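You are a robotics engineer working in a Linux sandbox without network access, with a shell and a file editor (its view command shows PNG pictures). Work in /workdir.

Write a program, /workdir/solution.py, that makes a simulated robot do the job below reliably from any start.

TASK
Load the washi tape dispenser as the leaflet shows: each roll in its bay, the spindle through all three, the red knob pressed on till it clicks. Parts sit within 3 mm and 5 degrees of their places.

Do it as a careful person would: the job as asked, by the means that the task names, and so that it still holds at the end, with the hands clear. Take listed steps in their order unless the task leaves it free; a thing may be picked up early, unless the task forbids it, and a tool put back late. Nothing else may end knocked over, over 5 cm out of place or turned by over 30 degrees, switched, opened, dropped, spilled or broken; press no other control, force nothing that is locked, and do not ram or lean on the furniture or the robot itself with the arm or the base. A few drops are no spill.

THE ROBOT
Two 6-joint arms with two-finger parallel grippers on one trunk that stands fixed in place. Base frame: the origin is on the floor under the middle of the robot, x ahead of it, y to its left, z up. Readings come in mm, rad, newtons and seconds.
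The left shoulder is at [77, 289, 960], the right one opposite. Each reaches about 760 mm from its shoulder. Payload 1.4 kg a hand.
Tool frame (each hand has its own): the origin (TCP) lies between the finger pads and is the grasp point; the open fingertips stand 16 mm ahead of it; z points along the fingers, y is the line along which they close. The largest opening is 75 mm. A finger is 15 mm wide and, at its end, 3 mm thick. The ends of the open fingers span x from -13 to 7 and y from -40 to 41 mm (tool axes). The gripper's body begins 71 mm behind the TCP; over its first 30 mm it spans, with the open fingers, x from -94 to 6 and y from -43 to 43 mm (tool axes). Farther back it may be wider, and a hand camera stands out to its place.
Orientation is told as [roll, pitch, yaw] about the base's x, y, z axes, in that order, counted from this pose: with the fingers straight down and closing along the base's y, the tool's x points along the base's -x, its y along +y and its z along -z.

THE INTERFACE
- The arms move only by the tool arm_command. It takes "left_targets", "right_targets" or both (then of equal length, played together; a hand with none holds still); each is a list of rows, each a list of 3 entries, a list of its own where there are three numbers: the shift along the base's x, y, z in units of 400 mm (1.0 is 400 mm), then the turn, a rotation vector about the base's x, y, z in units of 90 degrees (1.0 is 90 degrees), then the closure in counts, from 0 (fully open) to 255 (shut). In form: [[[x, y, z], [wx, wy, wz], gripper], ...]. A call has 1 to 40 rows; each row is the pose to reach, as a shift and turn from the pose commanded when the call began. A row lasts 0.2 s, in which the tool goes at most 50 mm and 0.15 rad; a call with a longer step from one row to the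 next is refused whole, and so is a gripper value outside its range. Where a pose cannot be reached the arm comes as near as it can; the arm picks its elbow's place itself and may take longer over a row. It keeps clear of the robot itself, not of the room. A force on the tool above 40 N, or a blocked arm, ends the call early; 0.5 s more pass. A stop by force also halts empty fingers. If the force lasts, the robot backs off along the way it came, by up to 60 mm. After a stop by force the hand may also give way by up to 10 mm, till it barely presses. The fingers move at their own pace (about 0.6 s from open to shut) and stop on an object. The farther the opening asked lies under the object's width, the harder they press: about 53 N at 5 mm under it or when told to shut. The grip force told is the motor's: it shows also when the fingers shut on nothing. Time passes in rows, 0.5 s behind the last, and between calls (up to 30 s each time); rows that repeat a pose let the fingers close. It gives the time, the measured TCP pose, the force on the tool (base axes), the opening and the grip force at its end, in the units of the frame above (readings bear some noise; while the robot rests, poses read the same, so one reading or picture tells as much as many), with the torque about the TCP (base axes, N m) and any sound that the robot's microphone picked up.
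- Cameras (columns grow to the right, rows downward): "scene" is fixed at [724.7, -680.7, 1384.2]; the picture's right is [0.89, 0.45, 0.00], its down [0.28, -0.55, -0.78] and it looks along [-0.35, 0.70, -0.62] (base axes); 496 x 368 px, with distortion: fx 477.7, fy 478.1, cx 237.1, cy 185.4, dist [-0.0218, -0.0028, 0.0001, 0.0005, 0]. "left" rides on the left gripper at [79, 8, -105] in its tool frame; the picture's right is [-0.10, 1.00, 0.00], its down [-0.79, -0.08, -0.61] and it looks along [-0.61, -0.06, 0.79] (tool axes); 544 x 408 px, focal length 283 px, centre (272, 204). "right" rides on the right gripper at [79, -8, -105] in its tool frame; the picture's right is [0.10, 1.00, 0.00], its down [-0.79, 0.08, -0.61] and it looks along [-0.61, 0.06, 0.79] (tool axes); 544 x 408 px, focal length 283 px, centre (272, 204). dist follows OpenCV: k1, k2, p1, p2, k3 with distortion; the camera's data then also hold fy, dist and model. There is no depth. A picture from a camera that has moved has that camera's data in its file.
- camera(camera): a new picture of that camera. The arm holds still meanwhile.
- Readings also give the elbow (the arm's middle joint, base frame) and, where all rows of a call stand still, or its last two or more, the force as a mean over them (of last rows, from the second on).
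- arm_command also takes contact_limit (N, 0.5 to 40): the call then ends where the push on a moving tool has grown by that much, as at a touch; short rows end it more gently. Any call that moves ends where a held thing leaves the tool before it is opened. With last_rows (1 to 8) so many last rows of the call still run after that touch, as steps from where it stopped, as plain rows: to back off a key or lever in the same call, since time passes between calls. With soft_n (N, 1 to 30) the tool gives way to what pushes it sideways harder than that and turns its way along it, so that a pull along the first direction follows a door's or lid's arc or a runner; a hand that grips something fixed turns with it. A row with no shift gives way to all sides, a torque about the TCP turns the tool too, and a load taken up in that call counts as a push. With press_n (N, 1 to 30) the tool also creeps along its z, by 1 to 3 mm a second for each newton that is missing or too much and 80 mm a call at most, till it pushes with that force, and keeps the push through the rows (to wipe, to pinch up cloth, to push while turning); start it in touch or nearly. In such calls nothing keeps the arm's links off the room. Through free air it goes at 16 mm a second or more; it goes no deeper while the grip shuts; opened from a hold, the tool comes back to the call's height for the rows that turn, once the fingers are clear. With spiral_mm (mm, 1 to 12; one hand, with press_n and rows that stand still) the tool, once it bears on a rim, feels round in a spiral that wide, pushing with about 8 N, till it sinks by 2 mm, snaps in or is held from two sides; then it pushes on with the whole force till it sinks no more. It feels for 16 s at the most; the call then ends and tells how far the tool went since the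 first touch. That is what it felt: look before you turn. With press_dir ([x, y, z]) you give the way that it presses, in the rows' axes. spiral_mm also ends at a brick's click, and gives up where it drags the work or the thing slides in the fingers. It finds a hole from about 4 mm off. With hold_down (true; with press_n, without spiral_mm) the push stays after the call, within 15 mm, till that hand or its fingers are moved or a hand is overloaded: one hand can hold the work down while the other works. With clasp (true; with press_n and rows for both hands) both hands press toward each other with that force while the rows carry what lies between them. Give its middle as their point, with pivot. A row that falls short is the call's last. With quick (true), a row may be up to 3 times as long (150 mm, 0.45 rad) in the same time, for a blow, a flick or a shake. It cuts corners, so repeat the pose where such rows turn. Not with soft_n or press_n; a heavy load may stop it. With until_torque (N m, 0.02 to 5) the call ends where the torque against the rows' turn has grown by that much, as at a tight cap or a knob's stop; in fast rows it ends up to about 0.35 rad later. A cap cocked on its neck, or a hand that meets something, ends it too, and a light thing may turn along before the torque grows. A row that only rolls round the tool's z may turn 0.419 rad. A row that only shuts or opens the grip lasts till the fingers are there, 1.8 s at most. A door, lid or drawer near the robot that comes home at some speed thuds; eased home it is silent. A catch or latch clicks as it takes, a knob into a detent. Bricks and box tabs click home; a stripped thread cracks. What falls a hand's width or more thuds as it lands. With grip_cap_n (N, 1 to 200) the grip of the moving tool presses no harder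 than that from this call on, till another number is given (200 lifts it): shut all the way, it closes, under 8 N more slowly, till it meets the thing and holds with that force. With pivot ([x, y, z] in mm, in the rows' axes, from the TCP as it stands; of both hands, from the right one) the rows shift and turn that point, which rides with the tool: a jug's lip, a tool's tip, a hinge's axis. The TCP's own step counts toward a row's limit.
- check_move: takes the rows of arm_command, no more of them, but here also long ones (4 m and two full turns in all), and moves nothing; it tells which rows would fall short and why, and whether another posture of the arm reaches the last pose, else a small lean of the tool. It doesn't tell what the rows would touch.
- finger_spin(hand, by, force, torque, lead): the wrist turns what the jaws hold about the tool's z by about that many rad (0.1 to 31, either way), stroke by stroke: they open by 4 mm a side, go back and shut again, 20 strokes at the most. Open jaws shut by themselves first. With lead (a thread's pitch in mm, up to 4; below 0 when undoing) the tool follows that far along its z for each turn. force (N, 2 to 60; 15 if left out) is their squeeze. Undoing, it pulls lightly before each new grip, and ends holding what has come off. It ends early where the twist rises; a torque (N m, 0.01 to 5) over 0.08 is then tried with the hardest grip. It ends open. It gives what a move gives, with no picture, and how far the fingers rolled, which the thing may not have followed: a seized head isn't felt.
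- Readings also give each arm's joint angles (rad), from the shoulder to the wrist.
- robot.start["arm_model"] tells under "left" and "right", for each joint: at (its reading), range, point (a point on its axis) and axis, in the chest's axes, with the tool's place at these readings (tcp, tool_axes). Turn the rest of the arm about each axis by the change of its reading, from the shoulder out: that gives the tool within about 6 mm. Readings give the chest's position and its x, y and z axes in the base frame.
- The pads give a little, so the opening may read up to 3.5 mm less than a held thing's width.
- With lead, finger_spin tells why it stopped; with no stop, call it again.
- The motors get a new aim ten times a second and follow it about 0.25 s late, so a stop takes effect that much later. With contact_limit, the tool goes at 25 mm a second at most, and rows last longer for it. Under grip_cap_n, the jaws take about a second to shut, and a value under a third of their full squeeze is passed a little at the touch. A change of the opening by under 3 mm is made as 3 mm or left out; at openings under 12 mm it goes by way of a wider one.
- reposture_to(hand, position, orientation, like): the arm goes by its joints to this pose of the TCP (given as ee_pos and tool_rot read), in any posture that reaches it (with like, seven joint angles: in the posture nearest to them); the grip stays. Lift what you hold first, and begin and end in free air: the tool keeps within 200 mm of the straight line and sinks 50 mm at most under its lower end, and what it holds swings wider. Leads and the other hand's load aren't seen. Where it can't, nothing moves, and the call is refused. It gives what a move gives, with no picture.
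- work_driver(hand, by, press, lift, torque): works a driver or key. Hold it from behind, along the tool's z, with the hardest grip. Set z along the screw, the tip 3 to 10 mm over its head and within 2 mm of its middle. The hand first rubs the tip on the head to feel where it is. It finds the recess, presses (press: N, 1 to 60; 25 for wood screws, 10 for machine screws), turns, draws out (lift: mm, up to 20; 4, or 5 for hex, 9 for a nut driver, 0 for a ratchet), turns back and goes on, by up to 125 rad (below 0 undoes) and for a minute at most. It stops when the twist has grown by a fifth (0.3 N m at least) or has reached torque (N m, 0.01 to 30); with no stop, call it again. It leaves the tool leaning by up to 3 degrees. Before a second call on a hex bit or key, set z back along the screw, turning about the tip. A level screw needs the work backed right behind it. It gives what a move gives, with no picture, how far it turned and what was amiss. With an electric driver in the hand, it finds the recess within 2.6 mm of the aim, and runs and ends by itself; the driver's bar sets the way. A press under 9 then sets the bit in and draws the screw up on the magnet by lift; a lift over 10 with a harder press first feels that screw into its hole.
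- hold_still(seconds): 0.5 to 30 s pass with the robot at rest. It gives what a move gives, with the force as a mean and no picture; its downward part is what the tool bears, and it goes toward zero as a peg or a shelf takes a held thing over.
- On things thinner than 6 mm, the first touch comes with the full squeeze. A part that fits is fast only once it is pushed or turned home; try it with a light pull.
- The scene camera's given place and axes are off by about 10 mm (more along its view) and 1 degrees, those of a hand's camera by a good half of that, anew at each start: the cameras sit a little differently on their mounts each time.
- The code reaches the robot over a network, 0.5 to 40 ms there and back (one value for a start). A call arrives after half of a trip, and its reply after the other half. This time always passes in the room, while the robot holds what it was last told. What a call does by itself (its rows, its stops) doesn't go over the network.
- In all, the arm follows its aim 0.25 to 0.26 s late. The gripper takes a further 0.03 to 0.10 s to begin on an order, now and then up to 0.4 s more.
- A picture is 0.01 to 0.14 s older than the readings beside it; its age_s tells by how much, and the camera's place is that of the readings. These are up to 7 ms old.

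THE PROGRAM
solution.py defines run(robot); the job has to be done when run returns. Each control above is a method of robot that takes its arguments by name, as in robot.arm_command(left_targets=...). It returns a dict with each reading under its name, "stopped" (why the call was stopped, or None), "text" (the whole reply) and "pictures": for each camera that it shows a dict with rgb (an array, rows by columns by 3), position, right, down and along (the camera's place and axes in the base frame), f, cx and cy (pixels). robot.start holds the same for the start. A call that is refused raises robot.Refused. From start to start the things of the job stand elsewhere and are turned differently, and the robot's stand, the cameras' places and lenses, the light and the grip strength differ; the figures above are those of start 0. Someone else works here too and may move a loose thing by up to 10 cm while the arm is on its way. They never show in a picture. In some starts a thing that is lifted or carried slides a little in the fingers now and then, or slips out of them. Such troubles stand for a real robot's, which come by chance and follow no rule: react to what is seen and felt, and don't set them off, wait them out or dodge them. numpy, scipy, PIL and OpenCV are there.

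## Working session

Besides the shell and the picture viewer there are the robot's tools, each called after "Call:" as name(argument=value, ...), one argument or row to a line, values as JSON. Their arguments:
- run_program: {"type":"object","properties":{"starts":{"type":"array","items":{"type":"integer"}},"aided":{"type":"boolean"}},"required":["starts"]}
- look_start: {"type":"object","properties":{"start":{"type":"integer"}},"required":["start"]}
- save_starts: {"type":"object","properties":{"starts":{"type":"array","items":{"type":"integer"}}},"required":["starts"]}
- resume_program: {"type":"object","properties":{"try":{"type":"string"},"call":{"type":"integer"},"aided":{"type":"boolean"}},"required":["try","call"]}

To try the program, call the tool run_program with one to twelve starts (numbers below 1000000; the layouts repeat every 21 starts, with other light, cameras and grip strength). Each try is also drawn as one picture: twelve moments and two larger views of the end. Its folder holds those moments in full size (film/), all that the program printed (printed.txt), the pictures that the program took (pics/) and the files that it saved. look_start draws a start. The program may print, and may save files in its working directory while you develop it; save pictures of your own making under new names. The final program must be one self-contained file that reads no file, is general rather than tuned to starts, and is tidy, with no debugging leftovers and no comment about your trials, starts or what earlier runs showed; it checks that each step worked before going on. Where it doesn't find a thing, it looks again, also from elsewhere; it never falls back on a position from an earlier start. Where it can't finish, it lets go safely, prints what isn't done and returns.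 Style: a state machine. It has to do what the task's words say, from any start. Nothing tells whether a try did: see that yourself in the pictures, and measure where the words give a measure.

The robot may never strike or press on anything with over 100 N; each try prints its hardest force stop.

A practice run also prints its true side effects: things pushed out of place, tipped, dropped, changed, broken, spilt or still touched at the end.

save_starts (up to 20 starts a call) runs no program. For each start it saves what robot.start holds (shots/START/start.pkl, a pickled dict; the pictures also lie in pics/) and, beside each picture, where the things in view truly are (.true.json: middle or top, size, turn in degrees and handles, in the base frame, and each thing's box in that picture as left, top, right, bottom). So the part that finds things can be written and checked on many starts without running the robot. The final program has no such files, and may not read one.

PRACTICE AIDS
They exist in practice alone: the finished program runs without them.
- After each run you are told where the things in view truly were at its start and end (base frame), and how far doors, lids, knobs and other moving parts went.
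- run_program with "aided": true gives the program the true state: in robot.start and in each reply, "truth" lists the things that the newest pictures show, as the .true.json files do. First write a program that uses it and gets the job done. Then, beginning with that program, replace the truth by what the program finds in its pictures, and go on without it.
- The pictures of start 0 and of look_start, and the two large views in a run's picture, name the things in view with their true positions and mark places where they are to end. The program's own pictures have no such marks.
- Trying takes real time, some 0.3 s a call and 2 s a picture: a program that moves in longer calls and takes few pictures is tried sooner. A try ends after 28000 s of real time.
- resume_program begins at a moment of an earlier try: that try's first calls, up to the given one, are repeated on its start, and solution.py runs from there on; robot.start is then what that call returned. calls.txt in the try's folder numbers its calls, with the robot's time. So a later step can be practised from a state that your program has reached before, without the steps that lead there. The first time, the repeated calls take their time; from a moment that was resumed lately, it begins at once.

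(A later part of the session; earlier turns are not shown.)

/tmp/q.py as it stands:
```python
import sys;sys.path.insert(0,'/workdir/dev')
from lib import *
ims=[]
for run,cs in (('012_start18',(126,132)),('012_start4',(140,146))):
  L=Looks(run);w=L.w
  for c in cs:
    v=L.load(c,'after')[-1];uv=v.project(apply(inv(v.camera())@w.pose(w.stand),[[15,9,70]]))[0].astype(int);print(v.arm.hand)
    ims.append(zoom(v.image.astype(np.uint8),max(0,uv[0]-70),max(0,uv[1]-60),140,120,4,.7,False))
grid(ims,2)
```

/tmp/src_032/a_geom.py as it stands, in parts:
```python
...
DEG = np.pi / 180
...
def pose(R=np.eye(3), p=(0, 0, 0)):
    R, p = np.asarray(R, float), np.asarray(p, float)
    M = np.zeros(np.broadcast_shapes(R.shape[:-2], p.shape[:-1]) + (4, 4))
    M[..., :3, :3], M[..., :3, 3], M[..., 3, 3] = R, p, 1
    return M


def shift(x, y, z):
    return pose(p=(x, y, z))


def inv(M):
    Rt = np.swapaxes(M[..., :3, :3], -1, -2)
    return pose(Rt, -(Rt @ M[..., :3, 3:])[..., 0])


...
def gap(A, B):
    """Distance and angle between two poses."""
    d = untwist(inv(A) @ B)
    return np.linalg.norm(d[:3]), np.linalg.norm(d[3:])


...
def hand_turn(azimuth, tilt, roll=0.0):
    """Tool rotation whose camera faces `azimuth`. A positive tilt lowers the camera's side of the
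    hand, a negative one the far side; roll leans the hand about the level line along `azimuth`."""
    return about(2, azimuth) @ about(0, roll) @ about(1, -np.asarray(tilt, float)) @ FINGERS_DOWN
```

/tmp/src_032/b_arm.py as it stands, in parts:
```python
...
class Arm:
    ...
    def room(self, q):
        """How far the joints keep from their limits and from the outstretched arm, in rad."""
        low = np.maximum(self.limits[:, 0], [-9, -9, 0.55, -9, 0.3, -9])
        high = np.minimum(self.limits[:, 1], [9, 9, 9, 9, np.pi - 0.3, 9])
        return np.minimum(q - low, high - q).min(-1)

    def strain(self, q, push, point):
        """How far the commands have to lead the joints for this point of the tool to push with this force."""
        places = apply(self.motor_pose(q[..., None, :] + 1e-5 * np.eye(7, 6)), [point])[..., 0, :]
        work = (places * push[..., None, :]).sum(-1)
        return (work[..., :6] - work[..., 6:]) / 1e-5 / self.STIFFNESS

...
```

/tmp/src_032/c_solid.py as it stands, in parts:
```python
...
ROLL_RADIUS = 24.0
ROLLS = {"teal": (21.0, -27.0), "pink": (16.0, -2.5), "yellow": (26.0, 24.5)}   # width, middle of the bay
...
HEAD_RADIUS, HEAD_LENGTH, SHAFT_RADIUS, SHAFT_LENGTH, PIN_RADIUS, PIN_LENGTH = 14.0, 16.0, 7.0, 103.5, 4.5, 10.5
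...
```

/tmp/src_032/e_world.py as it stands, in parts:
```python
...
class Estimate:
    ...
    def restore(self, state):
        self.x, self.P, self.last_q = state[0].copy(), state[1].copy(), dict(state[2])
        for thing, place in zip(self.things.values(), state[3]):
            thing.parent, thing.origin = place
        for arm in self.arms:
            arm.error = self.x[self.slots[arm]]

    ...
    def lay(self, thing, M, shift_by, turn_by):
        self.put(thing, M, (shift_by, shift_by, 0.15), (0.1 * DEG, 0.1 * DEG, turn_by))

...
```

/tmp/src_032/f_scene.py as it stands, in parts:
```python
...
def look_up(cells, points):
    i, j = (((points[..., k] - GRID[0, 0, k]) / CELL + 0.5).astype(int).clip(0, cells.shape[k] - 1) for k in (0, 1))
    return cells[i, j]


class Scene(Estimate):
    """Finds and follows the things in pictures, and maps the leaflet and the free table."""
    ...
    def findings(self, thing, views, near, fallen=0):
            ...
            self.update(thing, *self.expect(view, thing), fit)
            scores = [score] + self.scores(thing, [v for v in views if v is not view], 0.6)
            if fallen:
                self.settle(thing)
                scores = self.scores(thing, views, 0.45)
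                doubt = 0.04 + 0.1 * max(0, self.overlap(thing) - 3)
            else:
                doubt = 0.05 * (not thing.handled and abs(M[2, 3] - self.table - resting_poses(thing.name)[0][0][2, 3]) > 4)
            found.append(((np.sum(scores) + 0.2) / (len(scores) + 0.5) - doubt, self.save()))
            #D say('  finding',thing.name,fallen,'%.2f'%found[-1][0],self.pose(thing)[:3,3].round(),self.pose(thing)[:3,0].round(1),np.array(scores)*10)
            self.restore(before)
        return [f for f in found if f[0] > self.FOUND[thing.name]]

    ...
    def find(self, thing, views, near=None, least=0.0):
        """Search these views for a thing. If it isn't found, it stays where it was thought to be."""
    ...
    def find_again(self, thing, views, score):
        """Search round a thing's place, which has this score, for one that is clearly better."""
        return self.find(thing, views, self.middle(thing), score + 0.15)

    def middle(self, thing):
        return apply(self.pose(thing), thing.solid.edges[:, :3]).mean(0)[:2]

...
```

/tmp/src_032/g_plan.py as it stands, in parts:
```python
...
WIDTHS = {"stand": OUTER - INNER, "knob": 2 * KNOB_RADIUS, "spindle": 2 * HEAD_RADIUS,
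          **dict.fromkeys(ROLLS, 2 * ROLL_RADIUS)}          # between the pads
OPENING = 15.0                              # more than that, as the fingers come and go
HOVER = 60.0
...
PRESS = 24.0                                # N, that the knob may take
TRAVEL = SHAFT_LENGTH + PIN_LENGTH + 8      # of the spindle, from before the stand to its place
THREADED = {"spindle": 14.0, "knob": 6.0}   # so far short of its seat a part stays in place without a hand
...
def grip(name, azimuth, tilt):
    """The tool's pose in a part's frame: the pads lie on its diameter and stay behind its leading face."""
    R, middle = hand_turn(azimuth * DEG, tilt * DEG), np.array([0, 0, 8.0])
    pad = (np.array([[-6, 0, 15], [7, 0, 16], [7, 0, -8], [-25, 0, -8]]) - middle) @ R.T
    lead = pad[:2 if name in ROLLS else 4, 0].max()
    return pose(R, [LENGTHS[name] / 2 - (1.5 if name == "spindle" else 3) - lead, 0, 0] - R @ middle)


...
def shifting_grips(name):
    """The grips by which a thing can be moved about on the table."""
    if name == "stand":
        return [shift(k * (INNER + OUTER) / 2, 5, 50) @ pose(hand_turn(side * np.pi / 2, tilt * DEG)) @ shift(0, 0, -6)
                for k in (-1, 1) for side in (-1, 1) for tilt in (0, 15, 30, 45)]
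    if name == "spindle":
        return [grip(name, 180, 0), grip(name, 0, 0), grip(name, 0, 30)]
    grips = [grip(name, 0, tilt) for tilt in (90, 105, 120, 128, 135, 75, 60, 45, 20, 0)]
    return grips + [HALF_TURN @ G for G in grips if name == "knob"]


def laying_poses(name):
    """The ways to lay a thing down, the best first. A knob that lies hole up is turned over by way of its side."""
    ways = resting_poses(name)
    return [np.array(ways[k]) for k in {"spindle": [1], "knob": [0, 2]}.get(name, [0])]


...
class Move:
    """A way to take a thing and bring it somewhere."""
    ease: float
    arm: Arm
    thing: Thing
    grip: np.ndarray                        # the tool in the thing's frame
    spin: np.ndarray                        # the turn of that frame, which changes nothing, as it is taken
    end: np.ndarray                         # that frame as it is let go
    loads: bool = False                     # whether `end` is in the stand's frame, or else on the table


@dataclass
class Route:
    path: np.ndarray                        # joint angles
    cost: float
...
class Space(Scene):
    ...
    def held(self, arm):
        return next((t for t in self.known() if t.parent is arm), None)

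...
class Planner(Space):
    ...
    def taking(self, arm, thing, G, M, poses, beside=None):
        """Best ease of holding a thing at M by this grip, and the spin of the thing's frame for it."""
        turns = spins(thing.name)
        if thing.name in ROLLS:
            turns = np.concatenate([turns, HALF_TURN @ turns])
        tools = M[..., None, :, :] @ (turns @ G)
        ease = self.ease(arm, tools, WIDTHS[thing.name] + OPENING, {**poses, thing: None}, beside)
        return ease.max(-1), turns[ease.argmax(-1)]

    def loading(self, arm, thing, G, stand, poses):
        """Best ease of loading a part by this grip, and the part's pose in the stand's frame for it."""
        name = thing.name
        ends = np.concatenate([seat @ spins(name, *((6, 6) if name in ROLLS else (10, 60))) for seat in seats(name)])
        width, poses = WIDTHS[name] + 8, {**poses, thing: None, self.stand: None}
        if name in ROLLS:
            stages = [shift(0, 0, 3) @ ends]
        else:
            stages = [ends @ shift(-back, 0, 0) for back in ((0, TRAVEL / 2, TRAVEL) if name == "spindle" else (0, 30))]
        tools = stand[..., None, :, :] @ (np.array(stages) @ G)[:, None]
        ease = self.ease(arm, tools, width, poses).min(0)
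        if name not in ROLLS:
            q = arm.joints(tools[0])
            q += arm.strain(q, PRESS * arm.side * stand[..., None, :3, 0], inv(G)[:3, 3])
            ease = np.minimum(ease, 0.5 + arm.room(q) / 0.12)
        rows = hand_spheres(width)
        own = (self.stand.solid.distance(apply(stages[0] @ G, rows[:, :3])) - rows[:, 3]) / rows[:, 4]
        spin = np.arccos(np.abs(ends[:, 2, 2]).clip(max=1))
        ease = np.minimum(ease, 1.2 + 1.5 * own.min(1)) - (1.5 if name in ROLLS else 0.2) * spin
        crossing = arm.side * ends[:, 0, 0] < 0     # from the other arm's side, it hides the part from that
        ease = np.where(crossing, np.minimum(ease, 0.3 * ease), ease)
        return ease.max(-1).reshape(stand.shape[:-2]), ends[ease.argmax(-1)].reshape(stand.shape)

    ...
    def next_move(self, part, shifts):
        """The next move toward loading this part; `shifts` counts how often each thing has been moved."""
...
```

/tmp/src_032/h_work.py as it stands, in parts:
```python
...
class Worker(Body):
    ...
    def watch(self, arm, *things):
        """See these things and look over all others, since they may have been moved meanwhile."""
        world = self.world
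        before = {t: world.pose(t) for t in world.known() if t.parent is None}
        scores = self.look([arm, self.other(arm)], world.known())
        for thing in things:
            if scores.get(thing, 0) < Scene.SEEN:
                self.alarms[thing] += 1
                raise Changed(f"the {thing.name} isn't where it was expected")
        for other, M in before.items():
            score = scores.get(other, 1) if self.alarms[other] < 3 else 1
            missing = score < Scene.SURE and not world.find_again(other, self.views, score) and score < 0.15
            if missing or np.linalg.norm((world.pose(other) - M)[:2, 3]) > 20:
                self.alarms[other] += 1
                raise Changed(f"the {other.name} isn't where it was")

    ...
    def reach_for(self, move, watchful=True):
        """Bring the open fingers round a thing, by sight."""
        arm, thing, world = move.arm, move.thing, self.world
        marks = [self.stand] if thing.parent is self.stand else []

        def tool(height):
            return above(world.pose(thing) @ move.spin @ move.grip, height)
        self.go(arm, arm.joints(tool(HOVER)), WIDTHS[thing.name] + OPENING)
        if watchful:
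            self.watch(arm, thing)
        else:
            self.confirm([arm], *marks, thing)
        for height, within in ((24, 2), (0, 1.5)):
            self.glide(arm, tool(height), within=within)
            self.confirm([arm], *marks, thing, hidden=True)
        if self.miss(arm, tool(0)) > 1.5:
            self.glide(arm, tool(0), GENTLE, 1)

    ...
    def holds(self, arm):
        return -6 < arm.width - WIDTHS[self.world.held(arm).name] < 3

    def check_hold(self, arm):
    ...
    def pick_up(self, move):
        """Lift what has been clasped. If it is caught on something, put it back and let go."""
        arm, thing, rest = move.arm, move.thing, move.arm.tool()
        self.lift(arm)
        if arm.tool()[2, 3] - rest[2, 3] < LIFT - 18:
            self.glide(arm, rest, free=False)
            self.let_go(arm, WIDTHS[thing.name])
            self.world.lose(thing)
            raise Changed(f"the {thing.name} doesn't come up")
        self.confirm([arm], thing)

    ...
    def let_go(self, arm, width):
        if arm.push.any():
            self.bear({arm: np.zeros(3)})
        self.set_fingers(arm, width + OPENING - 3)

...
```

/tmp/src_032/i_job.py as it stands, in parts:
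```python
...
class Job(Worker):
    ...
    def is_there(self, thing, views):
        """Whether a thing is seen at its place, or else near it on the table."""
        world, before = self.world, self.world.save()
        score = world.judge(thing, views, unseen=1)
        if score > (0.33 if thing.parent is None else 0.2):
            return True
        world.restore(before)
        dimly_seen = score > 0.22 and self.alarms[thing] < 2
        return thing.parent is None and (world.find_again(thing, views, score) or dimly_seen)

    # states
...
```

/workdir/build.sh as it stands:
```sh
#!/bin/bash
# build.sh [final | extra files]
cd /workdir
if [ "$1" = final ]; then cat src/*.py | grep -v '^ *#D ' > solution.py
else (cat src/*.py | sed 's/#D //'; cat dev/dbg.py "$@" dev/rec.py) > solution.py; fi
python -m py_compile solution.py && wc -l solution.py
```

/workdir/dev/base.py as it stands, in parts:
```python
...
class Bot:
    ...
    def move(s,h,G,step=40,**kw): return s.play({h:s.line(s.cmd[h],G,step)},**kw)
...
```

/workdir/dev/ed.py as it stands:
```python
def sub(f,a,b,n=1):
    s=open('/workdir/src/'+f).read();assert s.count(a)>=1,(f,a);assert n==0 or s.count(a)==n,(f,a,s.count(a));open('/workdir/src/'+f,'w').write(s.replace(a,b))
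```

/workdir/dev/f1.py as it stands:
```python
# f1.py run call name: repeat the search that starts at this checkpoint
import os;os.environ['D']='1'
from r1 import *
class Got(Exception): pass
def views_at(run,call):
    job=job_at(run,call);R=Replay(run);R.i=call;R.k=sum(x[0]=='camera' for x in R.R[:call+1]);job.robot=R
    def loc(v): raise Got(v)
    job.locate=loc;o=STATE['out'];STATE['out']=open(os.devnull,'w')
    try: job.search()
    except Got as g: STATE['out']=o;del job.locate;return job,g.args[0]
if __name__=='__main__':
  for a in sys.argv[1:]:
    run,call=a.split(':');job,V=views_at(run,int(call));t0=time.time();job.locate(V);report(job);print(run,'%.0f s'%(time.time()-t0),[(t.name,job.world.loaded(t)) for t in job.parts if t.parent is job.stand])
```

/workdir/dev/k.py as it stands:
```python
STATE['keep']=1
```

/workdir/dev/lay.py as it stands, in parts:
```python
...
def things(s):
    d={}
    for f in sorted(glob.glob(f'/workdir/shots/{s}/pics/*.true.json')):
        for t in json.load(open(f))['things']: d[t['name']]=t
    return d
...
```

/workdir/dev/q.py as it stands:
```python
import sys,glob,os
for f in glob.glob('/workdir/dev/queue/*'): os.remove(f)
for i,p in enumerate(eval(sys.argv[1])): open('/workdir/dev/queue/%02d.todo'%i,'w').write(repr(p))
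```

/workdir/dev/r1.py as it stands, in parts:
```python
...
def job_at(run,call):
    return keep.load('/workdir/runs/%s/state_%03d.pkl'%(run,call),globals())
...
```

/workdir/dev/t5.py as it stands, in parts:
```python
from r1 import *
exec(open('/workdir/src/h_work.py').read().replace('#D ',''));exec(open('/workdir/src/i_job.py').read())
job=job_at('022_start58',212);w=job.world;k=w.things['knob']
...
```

```bash
cd /workdir/dev; export OMP_NUM_THREADS=1 OPENBLAS_NUM_THREADS=1; cat > e50.py <<'E'
from ed import sub
sub('g_plan.py','''        return [grip(name, 180, 0), grip(name, 0, 0), grip(name, 0, 30)]
''','''        return [shift(x, 0, 0) @ pose(hand_turn(azimuth * DEG, tilt * DEG)) @ shift(0, 0, -11)
                for x in (42, 65) for azimuth in (0, 180) for tilt in (0, 22, 40)]
''')
sub('g_plan.py','''def laying_poses(name):''','''def grip_width(name, G):
    """How wide a thing is between the pads."""
    return 2 * SHAFT_RADIUS if name == "spindle" and G[0, 3] > 25 else WIDTHS[name]


def laying_poses(name):''')
sub('g_plan.py','''**dict.fromkeys(ROLLS, 2 * ROLL_RADIUS)}          # between the pads''','''**dict.fromkeys(ROLLS, 2 * ROLL_RADIUS)}''')
sub('g_plan.py','''OPENING = 15.0                              # more than that, as the fingers come and go''','''OPENING = 15.0                              # more than a thing's width, as the fingers come and go''')
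sub('g_plan.py','''tools, WIDTHS[thing.name] + OPENING, {**poses''','''tools, grip_width(thing.name, G) + OPENING, {**poses''')
sub('g_plan.py','''    loads: bool = False                     # whether `end` is in the stand's frame, or else on the table
''','''    loads: bool = False                     # whether `end` is in the stand's frame, or else on the table

    @property
    def width(self):
        return grip_width(self.thing.name, self.grip)
''')
sub('g_plan.py','''            q += arm.strain(q, PRESS * arm.side * stand[..., None, :3, 0], inv(G)[:3, 3])
            ease = np.minimum(ease, 0.5 + arm.room(q) / 0.12)
''','''            lead = arm.strain(q, PRESS * arm.side * stand[..., None, :3, 0], inv(G)[:3, 3])
            ease = np.min([ease, 0.5 + arm.room(q + lead) / 0.12, (MOST_LEAD - np.abs(lead).max(-1)) / 0.05], 0)
''')
sub('g_plan.py','''TRAVEL = SHAFT''','''MOST_LEAD = 0.53                            # rad, by which a command may lead its joint in that push
TRAVEL = SHAFT''')
sub('h_work.py','''WIDTHS[thing.name] + OPENING)
        if watchful''','''move.width + OPENING)
        if watchful''')
sub('h_work.py','''        return -6 < arm.width - WIDTHS[self.world.held(arm).name] < 3
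''','''        thing = self.world.held(arm)
        return -6 < arm.width - grip_width(thing.name, inv(thing.origin)) < 3
''')
sub('h_work.py','''            self.let_go(arm, WIDTHS[thing.name])
            self.world.lose''','''            self.let_go(arm, move.width)
            self.world.lose''')
sub('h_work.py','''        self.let_go(arm, WIDTHS[thing.name])
        world.lay(''','''        self.let_go(arm, move.width)
        world.lay(''')
E
PYTHONPATH=. python e50.py; cat > t41.py <<'E'
from r1 import *
for run,c in (('034_start16',195),('034_start19',177),('034_start4',179),('034_start2',172),('034_start12',188),('034_start1',175)):
    job=job_at(run,c);w=job.world;sp=w.things['spindle'];M=w.pose(sp);t0=time.time()
    m=w.next_move(sp,Counter())
    print(run,M[:3,3],M[:3,0],m and (m.ease,m.arm.hand,m.loads,m.grip[:3,3],m.grip[:3,2],m.end[:3,3],m.end[:3,0],(M@m.spin@m.grip)[2,1]),'%.0fs'%(time.time()-t0))
    if m and not m.loads:
        w.lay(sp,m.end,1,.1);m=w.next_move(sp,Counter());print('   then',m and (m.ease,m.loads))
E
python t41.py; python p4.py 'range(0,21)'
```

```text
034_start16 [671.6 -54.7 757.7] [-1.  0. -0.] (1.7, 'right', False, array([46.1, -0. , 10.2]), array([-0.4,  0. , -0.9]), array([ 551.8, -100. ,  752.5]), array([-1. ,  0. , -0.1]), np.float64(0.49887441177247877)) 4s
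   then (np.float64(1.6102091457319123), True)
034_start19 [ 675.  -100.2  749.3] [-0.8  0.6  0.1] (np.float64(1.4997338605093136), 'right', False, array([69.1, -0. , 10.2]), array([-0.4,  0. , -0.9]), array([430. ,  26.6, 751.5]), array([-1. ,  0.3, -0.1]), np.float64(0.5843418141878852)) 4s
   then (np.float64(1.569865196526366), True)
034_start4 [ 670.  -137.5  753.3] [-0.8  0.6 -0.1] (np.float64(0.05982212738262126), 'right', False, array([69.1, -0. , 10.2]), array([-0.4,  0. , -0.9]), array([ 484.8, -125.9,  753.3]), array([-0.9,  0.5, -0.1]), np.float64(0.1732494619669716)) 2s
   then (np.float64(1.5599158272698663), True)
034_start2 [625.4 -24.7 752.5] [-0.8  0.6 -0.1] (np.float64(0.7947436063450598), 'right', False, array([42.,  0., 11.]), array([ 0.,  0., -1.]), array([484.8, -25.9, 752.5]), array([-0.9,  0.5, -0.1]), np.float64(-0.3412339802226414)) 5s
   then (np.float64(1.6483502625843685), True)
034_start12 [ 614.1 -222.5  752.1] [-0.8  0.6 -0.1] (np.float64(0.29672325899293656), 'right', True, array([-2. , -0. ,  7.8]), array([-0.2,  0. , -1. ]), array([58.5,  9. , 43. ]), array([-1.,  0.,  0.]), np.float64(0.1732554009958176)) 0s
034_start1 [ 583.8 -178.   754.1] [-0.7  0.7  0.1] (1.7, 'right', False, array([42.,  0., 11.]), array([ 0.,  0., -1.]), array([ 556.6, -216.6,  751.8]), array([-0.7,  0.7, -0.1]), np.float64(0.29064754594959047)) 4s
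   then (np.float64(1.6726904086958194), True)
0: (543,-86,-52) tea:l0.9 pin:l0.8 yel:l1.5 spi:r1.7 [knob l1.7 (440,-100,0)] kno:l2.1 back 1.9 room 0.58 room 0.49 14s
1: (507,-32,-38) [stand r1.7 (500,-60,-40)] tea:l2.2 pin:l1.5 yel:l1.5 spi:r1.8 [knob r1.7 (420,0,0)] kno:l2.2 back 1.9 room 0.38 room 0.46 22s
2: (509,125,-50) tea:l2.1 pin:l1.5 yel:l1.5 spi:r1.8 [knob r1.0 (500,20,0)] kno:l2.1 back 1.9 room 0.46 room 0.40 10s
3: (590,21,-61) [stand l1.7 (520,40,-40)] tea:l2.1 pin:l1.5 yel:l1.5 spi:r1.5 kno:l2.1 back 1.8 room 0.31 room 0.37 9s
4: (558,-26,-58) [stand r1.7 (520,-20,-40)] tea:l2.2 pin:l1.5 yel:l1.5 spi:r1.6 kno:l2.1 back 1.8 room 0.37 room 0.37 10s
5: (562,-11,139) [stand r1.7 (520,-20,-149)] [stand l1.7 (520,-20,-50)] tea:l1.0 pin:l1.5 yel:l1.5 spi:r1.7 kno:l2.1 back 1.9 room 0.48 room 0.47 19s
6: (573,-170,-19) [stand r1.7 (540,-160,-59)] tea:l0.7 pin:l0.9 yel:l1.4 spi:r1.9 kno:l2.2 back 2.0 room 0.81 room 0.52 9s
7: (596,91,145) [teal l1.7 (400,200,0)] [stand r1.7 (560,120,165)] [stand l1.7 (540,180,-50)] tea:l2.1 pin:l0.7 yel:l1.5 spi:r1.4 kno:l2.1 back 1.7 room 0.32 room 0.30 19s
8: (508,47,-55) [stand l1.7 (460,60,-59)] tea:r0.9 pin:r1.1 yel:l1.5 spi:r2.1 kno:l2.2 back 2.1 room 0.44 room 0.47 9s
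9: (544,-22,-91) tea:r2.1 pin:l1.5 yel:r1.5 spi:r0.8 kno:l1.7 back 1.9 room 0.15 room 0.26 6s
10: (579,-94,-2) [stand r1.4 (600,-20,-80)] tea:l2.2 pin:l0.8 yel:l0.8 spi:r1.8 kno:l2.2 back 2.0 room 0.20 room 0.37 6s
11: (580,-43,-33) [yellow l1.7 (400,0,0)] [stand r1.7 (520,-20,-40)] tea:l2.2 pin:l1.1 yel:l1.5 spi:r1.6 kno:l2.2 back 1.8 room 0.37 room 0.37 18s
12: (551,-63,-41) [stand r1.7 (540,-60,-50)] tea:l1.0 pin:l1.5 yel:l1.4 spi:r1.8 [knob r1.7 (460,-100,0)] kno:l2.0 back 1.9 room 0.59 room 0.45 17s
13: (547,71,40) [stand l1.7 (480,80,-40)] tea:l0.7 pin:l1.5 yel:l1.5 spi:r1.7 kno:l2.2 back 1.9 room 0.26 room 0.48 8s
14: (540,64,-170) [yellow r1.7 (460,140,0)] [stand l1.7 (540,60,-70)] tea:l1.3 pin:l1.5 yel:l1.5 spi:r1.4 kno:l2.1 back 2.0 room 0.23 room 0.46 13s
15: (540,62,134) [stand l1.2 (480,100,0)] [stand r1.7 (480,100,-50)] tea:l0.7 pin:l1.5 yel:l1.5 spi:r1.9 kno:l2.2 back 1.9 room 0.51 room 0.57 16s
16: (507,16,-53) [stand l1.7 (500,0,-40)] tea:l2.1 pin:l1.5 yel:l1.5 spi:r1.8 [knob r1.7 (480,-80,0)] kno:l2.1 back 1.9 room 0.31 room 0.45 21s
17: (564,-44,-87) [stand r1.7 (560,-40,-90)] tea:r0.7 pin:l1.5 yel:r2.1 spi:r2.2 kno:l2.0 back 2.0 room 0.19 room 0.33 9s
18: (552,-11,-44) [stand r1.7 (540,-20,-50)] tea:l0.8 pin:l1.5 yel:l1.5 spi:r1.6 kno:l2.2 back 1.9 room 0.50 room 0.43 9s
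19: (572,45,-49) [stand l1.7 (540,20,-50)] tea:l1.0 pin:l1.5 yel:l1.5 spi:r1.7 kno:l1.8 back 1.8 room 0.53 room 0.42 10s
20: (552,0,-42) [stand r1.7 (540,0,-50)] tea:l0.8 pin:l1.5 yel:l1.5 spi:r1.7 [knob r1.7 (480,-100,0)] kno:l2.0 back 1.9 room 0.48 room 0.45 19s
```

```bash
cd /workdir/dev; export OMP_NUM_THREADS=1 OPENBLAS_NUM_THREADS=1; cat > e51.py <<'E'
from ed import sub
sub('g_plan.py','''        return [shift(x, 0, 0) @ pose(hand_turn(azimuth * DEG, tilt * DEG)) @ shift(0, 0, -11)
                for x in (42, 65) for azimuth in (0, 180) for tilt in (0, 22, 40)]
''','''        on_shaft = [shift(x, 0, 0) @ pose(hand_turn(azimuth * DEG, tilt * DEG)) @ shift(0, 0, -11)
                    for x in (42, 65) for azimuth in (0, 180) for tilt in (0, 22, 40)]
        return [grip(name, 180, 0), grip(name, 0, 0), *on_shaft]
''')
sub('i_job.py','''        if score > (0.33 if thing.parent is None else 0.2):
            return True
        world.restore(before)
        dimly_seen = score > 0.22 and self.alarms[thing] < 2
        return thing.parent is None and (world.find_again(thing, views, score) or dimly_seen)
''','''        if score < (0.33 if thing.parent is None else 0.2):
            world.restore(before)
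        if thing.parent is self.stand:
            return score > 0.2
        return world.find_again(thing, views, score) or score > (0.22 if self.alarms[thing] < 2 else 0.33)
''')
sub('f_scene.py','''        """Search round a thing's place, which has this score, for one that is clearly better."""
        return self.find(thing, views, self.middle(thing), score + 0.15)
''','''        """If a thing's place has a doubtful score, search round it for one that is clearly better."""
        doubtful = score < max(self.SURE, self.FOUND[thing.name] + 0.05)
        return doubtful and self.find(thing, views, self.middle(thing), score + 0.15)
''')
sub('h_work.py','''            missing = score < Scene.SURE and not world.find_again(other, self.views, score) and score < 0.15
            if missing or np.linalg.norm((world.pose(other) - M)[:2, 3]) > 20:
''','''            missing = not world.find_again(other, self.views, score) and score < 0.15
            distance, angle = gap(world.pose(other), M)
            if missing or distance > 22 or angle > 0.4:
''')
sub('f_scene.py','''            found.append(((np.sum(scores) + 0.2)''','''            doubt += 0.1 * (thing.lost is not None and look_up(self.open, M[:3, 3]) < 0)
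            found.append(((np.sum(scores) + 0.2)''')
E
PYTHONPATH=. python e51.py; grep -n "locate_camera" -A32 ../src/d_view.py | head -60; grep -E "STATE|pic|find" ../runs/034_start0/log.txt | awk '$1>=226 && $1<=256' | cut -c1-160
```

```text
180:def locate_camera(arm, views):
181-    """Find where the camera sits on the hand from the outline of the open fingers."""
182-    view, given = views[0], inv(arm.given_mount)
183-    points, tangents = finger_outline(arm.side, view.width)
184-    light = cv2.GaussianBlur(np.mean([np.log(v.image.mean(2) + 10) for v in views], 0), (0, 0), 2.5)
185-    grid = np.mgrid[-20:21:2, -20:21:2, -20:21:2].reshape(3, -1).T
186-    uv, normals, _ = view.normals(apply(given, points) + grid[:, None], tangents @ given[:3, :3].T)
187-    rise = (view.sample(light, uv + 4 * normals) - view.sample(light, uv - 4 * normals)).clip(-0.6, 0.6)
188-    M = shift(*grid[(rise * view.inside(uv)).mean(1).argmax()]) @ given
189-    prior = np.diag([0, 0, 0, 1, 1, 1]) * 10 / (0.6 * DEG) ** 2
190-    for blur in (4, 3, 2, 1.5, 1, 0.7, 0.7):
191-        uv, normals, scale = view.normals(apply(M, points), tangents @ M[:3, :3].T)
192-        terms = [v.pull(M, points, uv, normals, 2.5 * scale * view.inside(uv) / len(views),
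193-                        v.steps(uv, normals, int(3 * blur + 1), rising=True), blur) for v in views]
194-        H, g, agreement = (sum(t) for t in zip(*terms))
195-        M = M @ twist(np.linalg.solve(H + prior, g + prior @ untwist(inv(M) @ given)))
196-    arm.mount = inv(M)
197-    return agreement / len(views)
226     pic 107 r knob 0.68 
226 == STATE set_down
229     pic 109 r stand 0.55 
229     pic 109 r teal 0.73 
229     pic 109 r pink 0.68 
229     pic 109 r yellow 0.67 
229     pic 109 r spindle 0.29 LOW
229     pic 109 r knob 0.78 
229     pic 109 l stand 0.76 
229     pic 109 l teal 0.83 
229     pic 109 l pink 0.70 
229     pic 109 l yellow 0.57 
231     pic 110 r knob 0.65 
235     pic 111 r knob -0.17 LOW
235 == STATE recover
236 == STATE search
248 == STATE choose
248 == STATE fetch knob left 1.9 load
251     pic 119 l stand 0.69 
251     pic 119 l teal 0.84 
251     pic 119 l pink 0.88 
251     pic 119 l yellow 0.78 
251     pic 119 l spindle 0.43 LOW
251     pic 119 l knob 0.17 LOW
251     pic 119 r stand 0.63 
251     pic 119 r teal 0.70 
251     pic 119 r pink 0.63 
251     pic 119 r yellow 0.67 
251     pic 119 r spindle 0.55 
251     pic 119 r knob 0.50 
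254     pic 120 l knob 0.28 LOW
```

```bash
cd /workdir; cat src/d_view.py | head -165; sed -n 120,172p src/c_solid.py
```

```text
# ---------------------------------------------------------------- pictures

def picture_pose(picture):
    U, _, V = np.linalg.svd(np.array([picture["right"], picture["down"], picture["along"]]).T)
    return pose(U @ V, picture["position"])


# Ranges of hue, saturation and brightness, with the table taken as white.
COLOURS = {"stand": [(8, 34), (0.22, 1), (0, 0.65)], "teal": [(150, 195), (0.15, 1), (0.1, 9)],
           "pink": [(-35, 5), (0.13, 0.42), (0.35, 9)], "yellow": [(39, 68), (0.36, 1), (0.3, 9)],
           "spindle": [(26, 44), (0.2, 0.52), (0.55, 9)], "knob": [(-8, 14), (0.42, 1), (0.2, 9)],
           "table": [(-99, 399), (-1, 0.13), (0.35, 9)]}
CELL = 4.0
GRID = np.moveaxis(np.mgrid[140:860:CELL, -520:520:CELL], 0, -1)    # the ground within reach


class View:
    """One picture of a hand's camera. Poses handed to it are in the camera's frame."""

    def __init__(self, picture, arm, arms=()):
        self.arm, self.width = arm, arm.width
        self.q = arm.motor_joints(picture_pose(picture) @ inv(arm.given_mount))
        self.postures = [(a, self.q if a is arm else a.q, a.width) for a in arms]
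        self.f = np.array([picture["f"], picture.get("fy", picture["f"])])
        self.centre = np.array([picture["cx"], picture["cy"]]) - 0.5
        self.image = cv2.GaussianBlur(np.asarray(picture["rgb"], np.float32), (0, 0), 0.6)
        self.size = np.array(self.image.shape[1::-1])
        self.cache = {}

    def camera(self, error=None):
        return self.arm.tool(self.q, error) @ self.arm.mount

    def project(self, points):
        return points[..., :2] / np.maximum(points[..., 2:], 1) * self.f + self.centre

    def inside(self, uv, margin=3):
        return ((uv > margin) & (uv < self.size - 1 - margin)).all(-1)

    def sample(self, image, uv):
        return cv2.remap(image, np.asarray(uv, np.float32), None, cv2.INTER_LINEAR, borderMode=cv2.BORDER_REPLICATE)

    def normals(self, points, tangents):
        """Pixels of edge points, the edges' normals there and the pixels to a millimetre along them."""
        uv = self.project(points)
        t = self.project(points + tangents) - uv
        scale = np.linalg.norm(t, axis=-1) + 1e-9
        return uv, t[..., ::-1] * [-1, 1] / scale[..., None], scale

    def sees(self, points, others):
        seen = (points[:, 2] > 25) & self.inside(self.project(points))
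        for other, place, margin in others:
            back = inv(place)
            seen[seen] = ~other.hides(back[:3, 3], apply(back, points[seen]), margin)
        return seen

    def outline(self, solid, M, others):
        """The solid's edge points that are in sight, with pixels, normals and length in pixels."""
        edges = solid.visible(inv(M)[:3, 3])
        points = apply(M, edges[:, :3])
        seen = self.sees(points, others)
        edges = edges[seen]
        uv, normals, scale = self.normals(points[seen], edges[:, 3:6] @ M[:3, :3].T)
        return edges[:, :3], uv, normals, edges[:, 13] * scale

    def silhouette(self, solid, M):
        mask = np.zeros(self.image.shape[:2], np.uint8)
        for corners in solid.corners:
            points = apply(M, corners)
            if points[:, 2].max() > 20:
                uv = self.project(np.c_[points[:, :2], points[:, 2].clip(min=5)]).clip(-2e4, 2e4)
                cv2.fillConvexPoly(mask, cv2.convexHull((uv * 8).astype(np.int32)), 1, shift=3)
        return mask

    def colour(self, name):
        """How much each pixel has the colour of this thing."""
        if "hsv" not in self.cache:
            soft = cv2.GaussianBlur(self.image, (0, 0), 0.7)
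            glare = ((soft[..., :1] - 235) / 15).clip(0, 1)
            hsv = cv2.cvtColor(np.float32(soft / self.arm.white), cv2.COLOR_RGB2HSV)
            hsv[..., 0] = (hsv[..., 0] + 60) % 360 - 60
            self.cache["hsv"] = hsv, glare
        if name not in self.cache:
            (hsv, glare), (low, high) = self.cache["hsv"], np.float32(COLOURS[name]).T
            if name != "table":             # glare pales a colour and turns it toward yellow
                low, high = low * (1 - glare * np.float32([0, 0.4, 0])), high + glare * np.float32([25, 0, 0])
            depth = np.minimum(hsv - low, high - hsv) / np.float32([5, 0.06, 0.12])
            self.cache[name] = (depth.min(2) + 0.5).clip(0, 1)
        return self.cache[name]

    def unclear(self):
        """How much each pixel is too bright or too dark to tell its colour."""
        hsv, glare = self.cache["hsv"]
        return np.maximum(glare[..., 0], (3 - 10 * hsv[..., 2]).clip(0, 1))

    def clear_of(self, others):
        mask = sum(self.silhouette(solid, M) for solid, M, _ in others)
        return np.float32(cv2.dilate(mask, np.ones((5, 5))) == 0)

    def at(self, image, points):
        """The image's values where these points of the room are seen, and zero outside it."""
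        uv = self.project(apply(inv(self.camera()), points))
        return cv2.remap(image, np.float32(uv), None, cv2.INTER_LINEAR)

    def from_above(self, image, height):
        return self.at(image, np.dstack([GRID, np.full(GRID.shape[:2], height)]))

    def steps(self, uv, normals, reach, rising=False):
        """Places and strengths of the steps of colour along each normal."""
        offsets = np.arange(-reach - 1, reach + 1.1, 0.5)
        grid = uv[:, None] + offsets[:, None] * normals[:, None]
        along = normals[:, None, ::-1] * [1, -1]
        colours = sum(self.sample(self.image, grid + k * along) for k in (-1.2, 0, 1.2)) / 3
        change = colours[:, 2:] - colours[:, :-2]
        size = change.mean(2).clip(min=0) * 1.7 if rising else np.linalg.norm(change, axis=2)
        a, b, c = size[:, :-2], size[:, 1:-1], size[:, 2:]
        peak = (b > a) & (b >= c)
        k = b / (3 + 0.05 * colours[:, 2:-2].mean(2))
        places = offsets[2:-2] + peak * 0.25 * (a - c) / np.minimum(a - 2 * b + c, -1e-6)
        return places, peak * k * k / (1 + k * k) * (0.5 + k.clip(max=6) / 12)

    def pull(self, M, points, uv, normals, length, steps, blur):
        """Least squares terms that draw the points of a thing at M to the steps, and how well they agree."""
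        places, strength = steps
        seen = apply(M, points)
        miss = places - ((self.project(seen) - uv) * normals).sum(1)[:, None]
        near = strength * np.exp(-0.5 * (miss / blur) ** 2)
        total = near.sum(1)
        weight = total / (total + 0.25) * length / 5 / (blur ** 2 + 0.1)
        n = normals * self.f
        g = np.c_[n, -(n * seen[:, :2]).sum(1) / seen[:, 2]] / seen[:, 2:] @ M[:3, :3]
        J = np.c_[g, np.cross(points, g)]
        return (J.T @ (J * weight[:, None]), J.T @ (weight * (near * miss).sum(1) / (total + 1e-9)),
                near.max(1) @ length / length.sum())

    def fit(self, solid, M, expected, spread, others, blurs):
        """Fit a solid's edges to the picture from pose M on; `spread` is the covariance of `expected`."""
        prior = np.linalg.inv(spread)
        for blur in blurs:
            points, uv, normals, length = self.outline(solid, M, others)
            if length.sum() < 20:
                return None
            steps = self.steps(uv, normals, int(2.5 * blur + 1.5))
            for _ in range(4):
                H, g, _ = self.pull(M, points, uv, normals, length, steps, blur)
                M = M @ twist(np.linalg.solve(H + prior, g + prior @ untwist(inv(M) @ expected)))
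        return (M, *self.pull(M, points, uv, normals, length, steps, 0.8))

    def patch(self, thing, M, others):
        """Pixels of points on the thing's faces that are in sight."""
        points = apply(M, thing.solid.skin(inv(M)[:3, 3]))
        return self.project(points[self.sees(points, others)])

    def slide(self, thing, M, others, reach):
        """Slide a thing across the picture to where its edges and its colour meet the picture's best."""
        if "directions" not in self.cache:
            soft = cv2.GaussianBlur(self.image, (0, 0), 1.0)
            gx, gy = (cv2.Sobel(soft, -1, k, 1 - k) / (16 + 0.24 * soft.mean(2, keepdims=True)) for k in (1, 0))
            maps = [((gx * float(c) + gy * float(s)) ** 2).sum(2) for c, s in circle(1, 16)[:8]]
            maps = [cv2.GaussianBlur(m / (1 + m), (0, 0), 1.3) for m in maps]
            self.cache["directions"] = [np.pad(m - 0.7 * o, 60) for m, o in zip(maps, maps[4:] + maps[:4])]
        _, uv, normals, length = self.outline(thing.solid, M, others)
        patch, reach = self.patch(thing, M, others), int(min(reach, 60))
        if length.sum() < 20 or len(patch) < 5:


def spindle_solid():
    """Its origin is the middle of the head, and x points to the pin."""
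    x, r = HEAD_LENGTH / 2, HEAD_RADIUS
    end = x + SHAFT_LENGTH
    s = Solid().lathe([(-x, r - 1.5), (1.5 - x, r), (x - 1.5, r), (x, r - 1.5)], 2)
    s.lathe([(x - 1, SHAFT_RADIUS), (end - 2.2, SHAFT_RADIUS), (end, SHAFT_RADIUS - 2.2)])
    return s.lathe([(end - 1, PIN_RADIUS), (end + PIN_LENGTH - 1, PIN_RADIUS), (end + PIN_LENGTH, PIN_RADIUS - 1)])


# A finger in the tool frame, from the tip up: front corner (x, z), back corner (x, z), thickness.
FINGER = [((7, 16), (-6, 15), 2.5), ((7, -12), (-28, -11), 7), ((7, -28), (-40, -27), 13.5),
          ((7, -53), (-52, -43), 25), ((7, -62), (-52, -62), 25)]


@cache
def hand_solid(width, with_camera=True):
    s, half = Solid(), width / 2
    for k in (-1, 1):
        for piece in (FINGER[:2], FINGER[1:3], FINGER[2:]):
            s.add([(x, k * (half + y), z) for *ends, thick in piece for x, z in ends for y in (0, thick)], 0)
    s.block((-95, 7), (-half - 35, half + 35), (-72, -61), 0).block((-94, 7), (-43, 43), (-101, -71), 0)
    if with_camera:
        s.block((67, 101), (-16, 16), (-129, -95), 0)
        s.add([(x, y, z + dz) for x, z in ((-12, -140), (70, -120)) for y in (-9, 9) for dz in (-8, 8)], 0)
    return s.block((-76, -12), (-32, 32), (-200, -101), 0)


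LIMBS = [Solid().prism(x, circle(42, 8), 0) for x in ((-40, 250), (-35, 92))]     # forearm and wrist


# The outline of the right hand's open fingers as its camera sees it: x, y from the pad, z.
FINGER_OUTLINES = [
    (1, [(-41.3, 23.9, -61.9), (7, 24.2, -61.7), (6.1, 25.1, -53.2), (6.4, 19.9, -41.6), (7.1, 13.4, -28.3),
         (7.2, 6.5, -12.1), (8.3, 1.1, 13.2), (4.8, 0.1, 16.9), (-6.3, -0.3, 14.8), (-28.4, 0.2, -11.4),
         (-52.3, 1, -42.9)]),
    (-1, [(4.1, 34.6, -73.2), (3.4, 34.9, -63), (6.9, 31.8, -63.3), (6.9, 13.7, -63.3)]),
    (-1, [(-40.8, -1, -34.7), (-27.3, -0.8, -11.7), (-4.8, -0.1, 15.3), (7.2, 0, 13.8), (6.5, -3, 15.5),
          (6.4, -7.6, -10.7), (7, -13, -24.9), (6.1, -24, -49.2), (4.6, -25.1, -67), (-52.8, -34.8, -60.8)]),
    (0, [(-0.8, 19.9, -69.8), (-0.6, -3.1, -69.8)])]


def finger_outline(side, width):
    """Points on the outline of the fingers, and its direction there."""
    points, tangents = [], []
    for moves, corners in FINGER_OUTLINES:
        corners = (np.array(corners) + [0, moves * width / 2, 0]) * [1, -side, 1]
        for a, b in zip(corners[:-1], corners[1:]):
            n = int(np.linalg.norm(b - a) / 2.5) + 1
            points += [a + (b - a) * (t + 0.5) / n for t in range(n)]
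            tangents += [-side * unit(b - a)] * n
    return np.array(points), np.array(tangents)
```

```bash
cd /workdir/dev; export OMP_NUM_THREADS=1 OPENBLAS_NUM_THREADS=1; cat > e52.py <<'E'
from ed import sub
sub('d_view.py','''        H, g, agreement = (sum(t) for t in zip(*terms))''','''        H, g, _ = (sum(t) for t in zip(*terms))''')
sub('d_view.py','''    return agreement / len(views)
''','')
E
PYTHONPATH=. python e52.py; python f1.py 034_start0:236 034_start2:308 2>&1 | grep -v loosen | cut -c1-200; ls ../runs/034_start2/*.pkl | tail -5; grep PLAN ../runs/034*/log.txt
```

```text
242 judge stand [7.6 8.1 7. ]
242 judge teal [8.1 7.9 9.  8.8]
242 judge pink [6.9 7.1 9.  7.1]
242 judge yellow [6.  8.3 7.5]
242 judge spindle [3.  6.1 5.2]
242 judge knob [-1.6  7.2  5.2]
242   finding knob 0 0.74 [ 436. -117.  747.] [ 0.  0. -1.] [9.3 6.3 8.2]
242 find knob 0.74
242 world sta(542,-77,738|-51) tea(532,-50,781|-51) pin(548,-70,780|-51) yel(564,-91,781|-51) spi(585,-119,780|127) kno(436,-116,746|30) table 737.9
034_start0 3 s [('teal', np.True_), ('pink', np.True_), ('yellow', np.True_), ('spindle', np.True_)]
Traceback (most recent call last):
  File "/workdir/dev/f1.py", line 13, in <module>
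    run,call=a.split(':');job,V=views_at(run,int(call));t0=time.time();job.locate(V);report(job);print(run,'%.0f s'%(time.time()-t0),[(t.name,job.world.loaded(t)) for t in job.parts if t.parent is job
                                ~~~~~~~~^^^^^^^^^^^^^^^
  File "/workdir/dev/f1.py", line 6, in views_at
    job=job_at(run,call);R=Replay(run);R.i=call;R.k=sum(x[0]=='camera' for x in R.R[:call+1]);job.robot=R
  File "/workdir/dev/r1.py", line 14, in job_at
    return keep.load('/workdir/runs/%s/state_%03d.pkl'%(run,call),globals())
           ~~~~~~~~~^^^^^^^^^^^^^^^^^^^^^^^^^^^^^^^^^^^^^^^^^^^^^^^^^^^^^^^^
  File "/workdir/dev/keep.py", line 17, in load
    NS.update(ns);return pickle.load(open(path,'rb'))
                                     ~~~~^^^^^^^^^^^
FileNotFoundError: [Errno 2] No such file or directory: '/workdir/runs/034_start2/state_308.pkl'
../runs/034_start2/state_283.pkl
../runs/034_start2/state_293.pkl
../runs/034_start2/state_303.pkl
../runs/034_start2/state_306.pkl
../runs/034_start2/state_320.pkl
../runs/034_start0/log.txt:  0 PLAN [('fetch', 'spindle', 0.8), ('fetch', 'knob', 0.8)]
../runs/034_start1/log.txt:  0 PLAN [('thread_spindle', 'spindle', 0.4), ('offer_knob', 'knob', 0.4)]
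../runs/034_start12/log.txt:  0 PLAN [('thread_spindle', 'spindle', 0.4), ('offer_knob', 'knob', 0.4)]
../runs/034_start16/log.txt:  0 PLAN [('thread_spindle', 'spindle', 0.4), ('offer_knob', 'knob', 0.4)]
../runs/034_start17/log.txt:  0 PLAN [('thread_spindle', 'spindle', 0.7), ('offer_knob', 'knob', 0.7)]
../runs/034_start19/log.txt:  0 PLAN [('thread_spindle', 'spindle', 0.7), ('offer_knob', 'knob', 0.7)]
../runs/034_start2/log.txt:  0 PLAN [('thread_spindle', 'spindle', 0.4), ('offer_knob', 'knob', 0.4)]
../runs/034_start20/log.txt:  0 PLAN [('fetch', 'spindle', 0.8), ('fetch', 'knob', 0.8)]
../runs/034_start3/log.txt:  0 PLAN [('fetch', 'spindle', 0.8), ('fetch', 'knob', 0.8)]
../runs/034_start4/log.txt:  0 PLAN [('thread_spindle', 'spindle', 0.7), ('offer_knob', 'knob', 0.7)]
../runs/034_start8/log.txt:  0 PLAN [('thread_spindle', 'spindle', 0.7), ('offer_knob', 'knob', 0.7)]
../runs/034_start9/log.txt:  0 PLAN [('fetch', 'spindle', 0.8), ('fetch', 'knob', 0.8)]
```

```bash
cd /workdir/dev; export OMP_NUM_THREADS=1 OPENBLAS_NUM_THREADS=1; ls ../runs/034_start2/*.pkl | tr '\n' ' '; grep -E "STATE|find" ../runs/034_start2/log.txt | awk '$1>=300' | cut -c1-160; cd ..; ./build.sh dev/k.py dev/inj.py; cd dev; python q.py "[[('thread_spindle','spindle',0.7),('offer_knob','knob',0.7)],[('thread_spindle','spindle',0.7),('offer_knob','knob',0.4)],[('thread_spindle','spindle',0.4),('fetch','knob',0.8)],[('fetch','spindle',0.8),('fetch','knob',0.8)],[('thread_spindle','spindle',0.4),('offer_knob','knob',0.4)],[('thread_spindle','spindle',0.7),('offer_knob','knob',0.7)],[('fetch','spindle',0.8),('fetch','knob',0.8)],[('thread_spindle','spindle',0.7),('offer_knob','knob',0.4)]]"
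```

```text
../runs/034_start2/follow.pkl ../runs/034_start2/looks.pkl ../runs/034_start2/rec.pkl ../runs/034_start2/state_000.pkl ../runs/034_start2/state_009.pkl ../runs/034_start2/state_023.pkl ../runs/034_start2/state_048.pkl ../runs/034_start2/state_060.pkl ../runs/034_start2/state_086.pkl ../runs/034_start2/state_090.pkl ../runs/034_start2/state_091.pkl ../runs/034_start2/state_105.pkl ../runs/034_start2/state_115.pkl ../runs/034_start2/state_141.pkl ../runs/034_start2/state_156.pkl ../runs/034_start2/state_159.pkl ../runs/034_start2/state_160.pkl ../runs/034_start2/state_172.pkl ../runs/034_start2/state_188.pkl ../runs/034_start2/state_189.pkl ../runs/034_start2/state_201.pkl ../runs/034_start2/state_220.pkl ../runs/034_start2/state_268.pkl ../runs/034_start2/state_283.pkl ../runs/034_start2/state_293.pkl ../runs/034_start2/state_303.pkl ../runs/034_start2/state_306.pkl ../runs/034_start2/state_320.pkl 303 == STATE offer_knob
306 == STATE recover
306 == STATE search
314   finding knob 0 0.56 [ 726. -232.  747.] [ 0. -0. -1.] [7.  4.4 6.3 5.4]
314   finding knob 0 0.42 [ 720. -231.  752.] [ 0.2 -1.   0. ] [5.9 0.4 5.4 5. ]
314   finding knob 0 0.38 [ 741. -250.  747.] [-0.  0. -1.] [ 5.7  4.5 -0.6  5.4]
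314   finding knob 58 -0.36 [533. 241. 794.] [ 0.  -0.3 -1. ] [4.5 6.4]
314   finding knob 58 -0.01 [534. 242. 795.] [-0.3  0.8 -0.4] [6.6 5.5]
314   finding knob 58 -0.70 [528. 238. 801.] [0.2 0.7 0.6] [5.  5.9]
314   finding knob 58 -0.17 [532. 241. 796.] [ 0.9 -0.4  0.1] [7.1 7.8]
314   finding knob 58 -0.14 [531. 242. 796.] [-0.7  0.7 -0.2] [6.1 8.8]
314   finding knob 58 -0.61 [530. 238. 800.] [-0.3 -0.7 -0.7] [5.8 5.3]
314   finding knob 58 -0.38 [529. 240. 798.] [ 0.7 -0.7  0.2] [6.7 7.6]
314 find knob 0.56
320 == STATE choose
320 == STATE give_up
2417 solution.py
```

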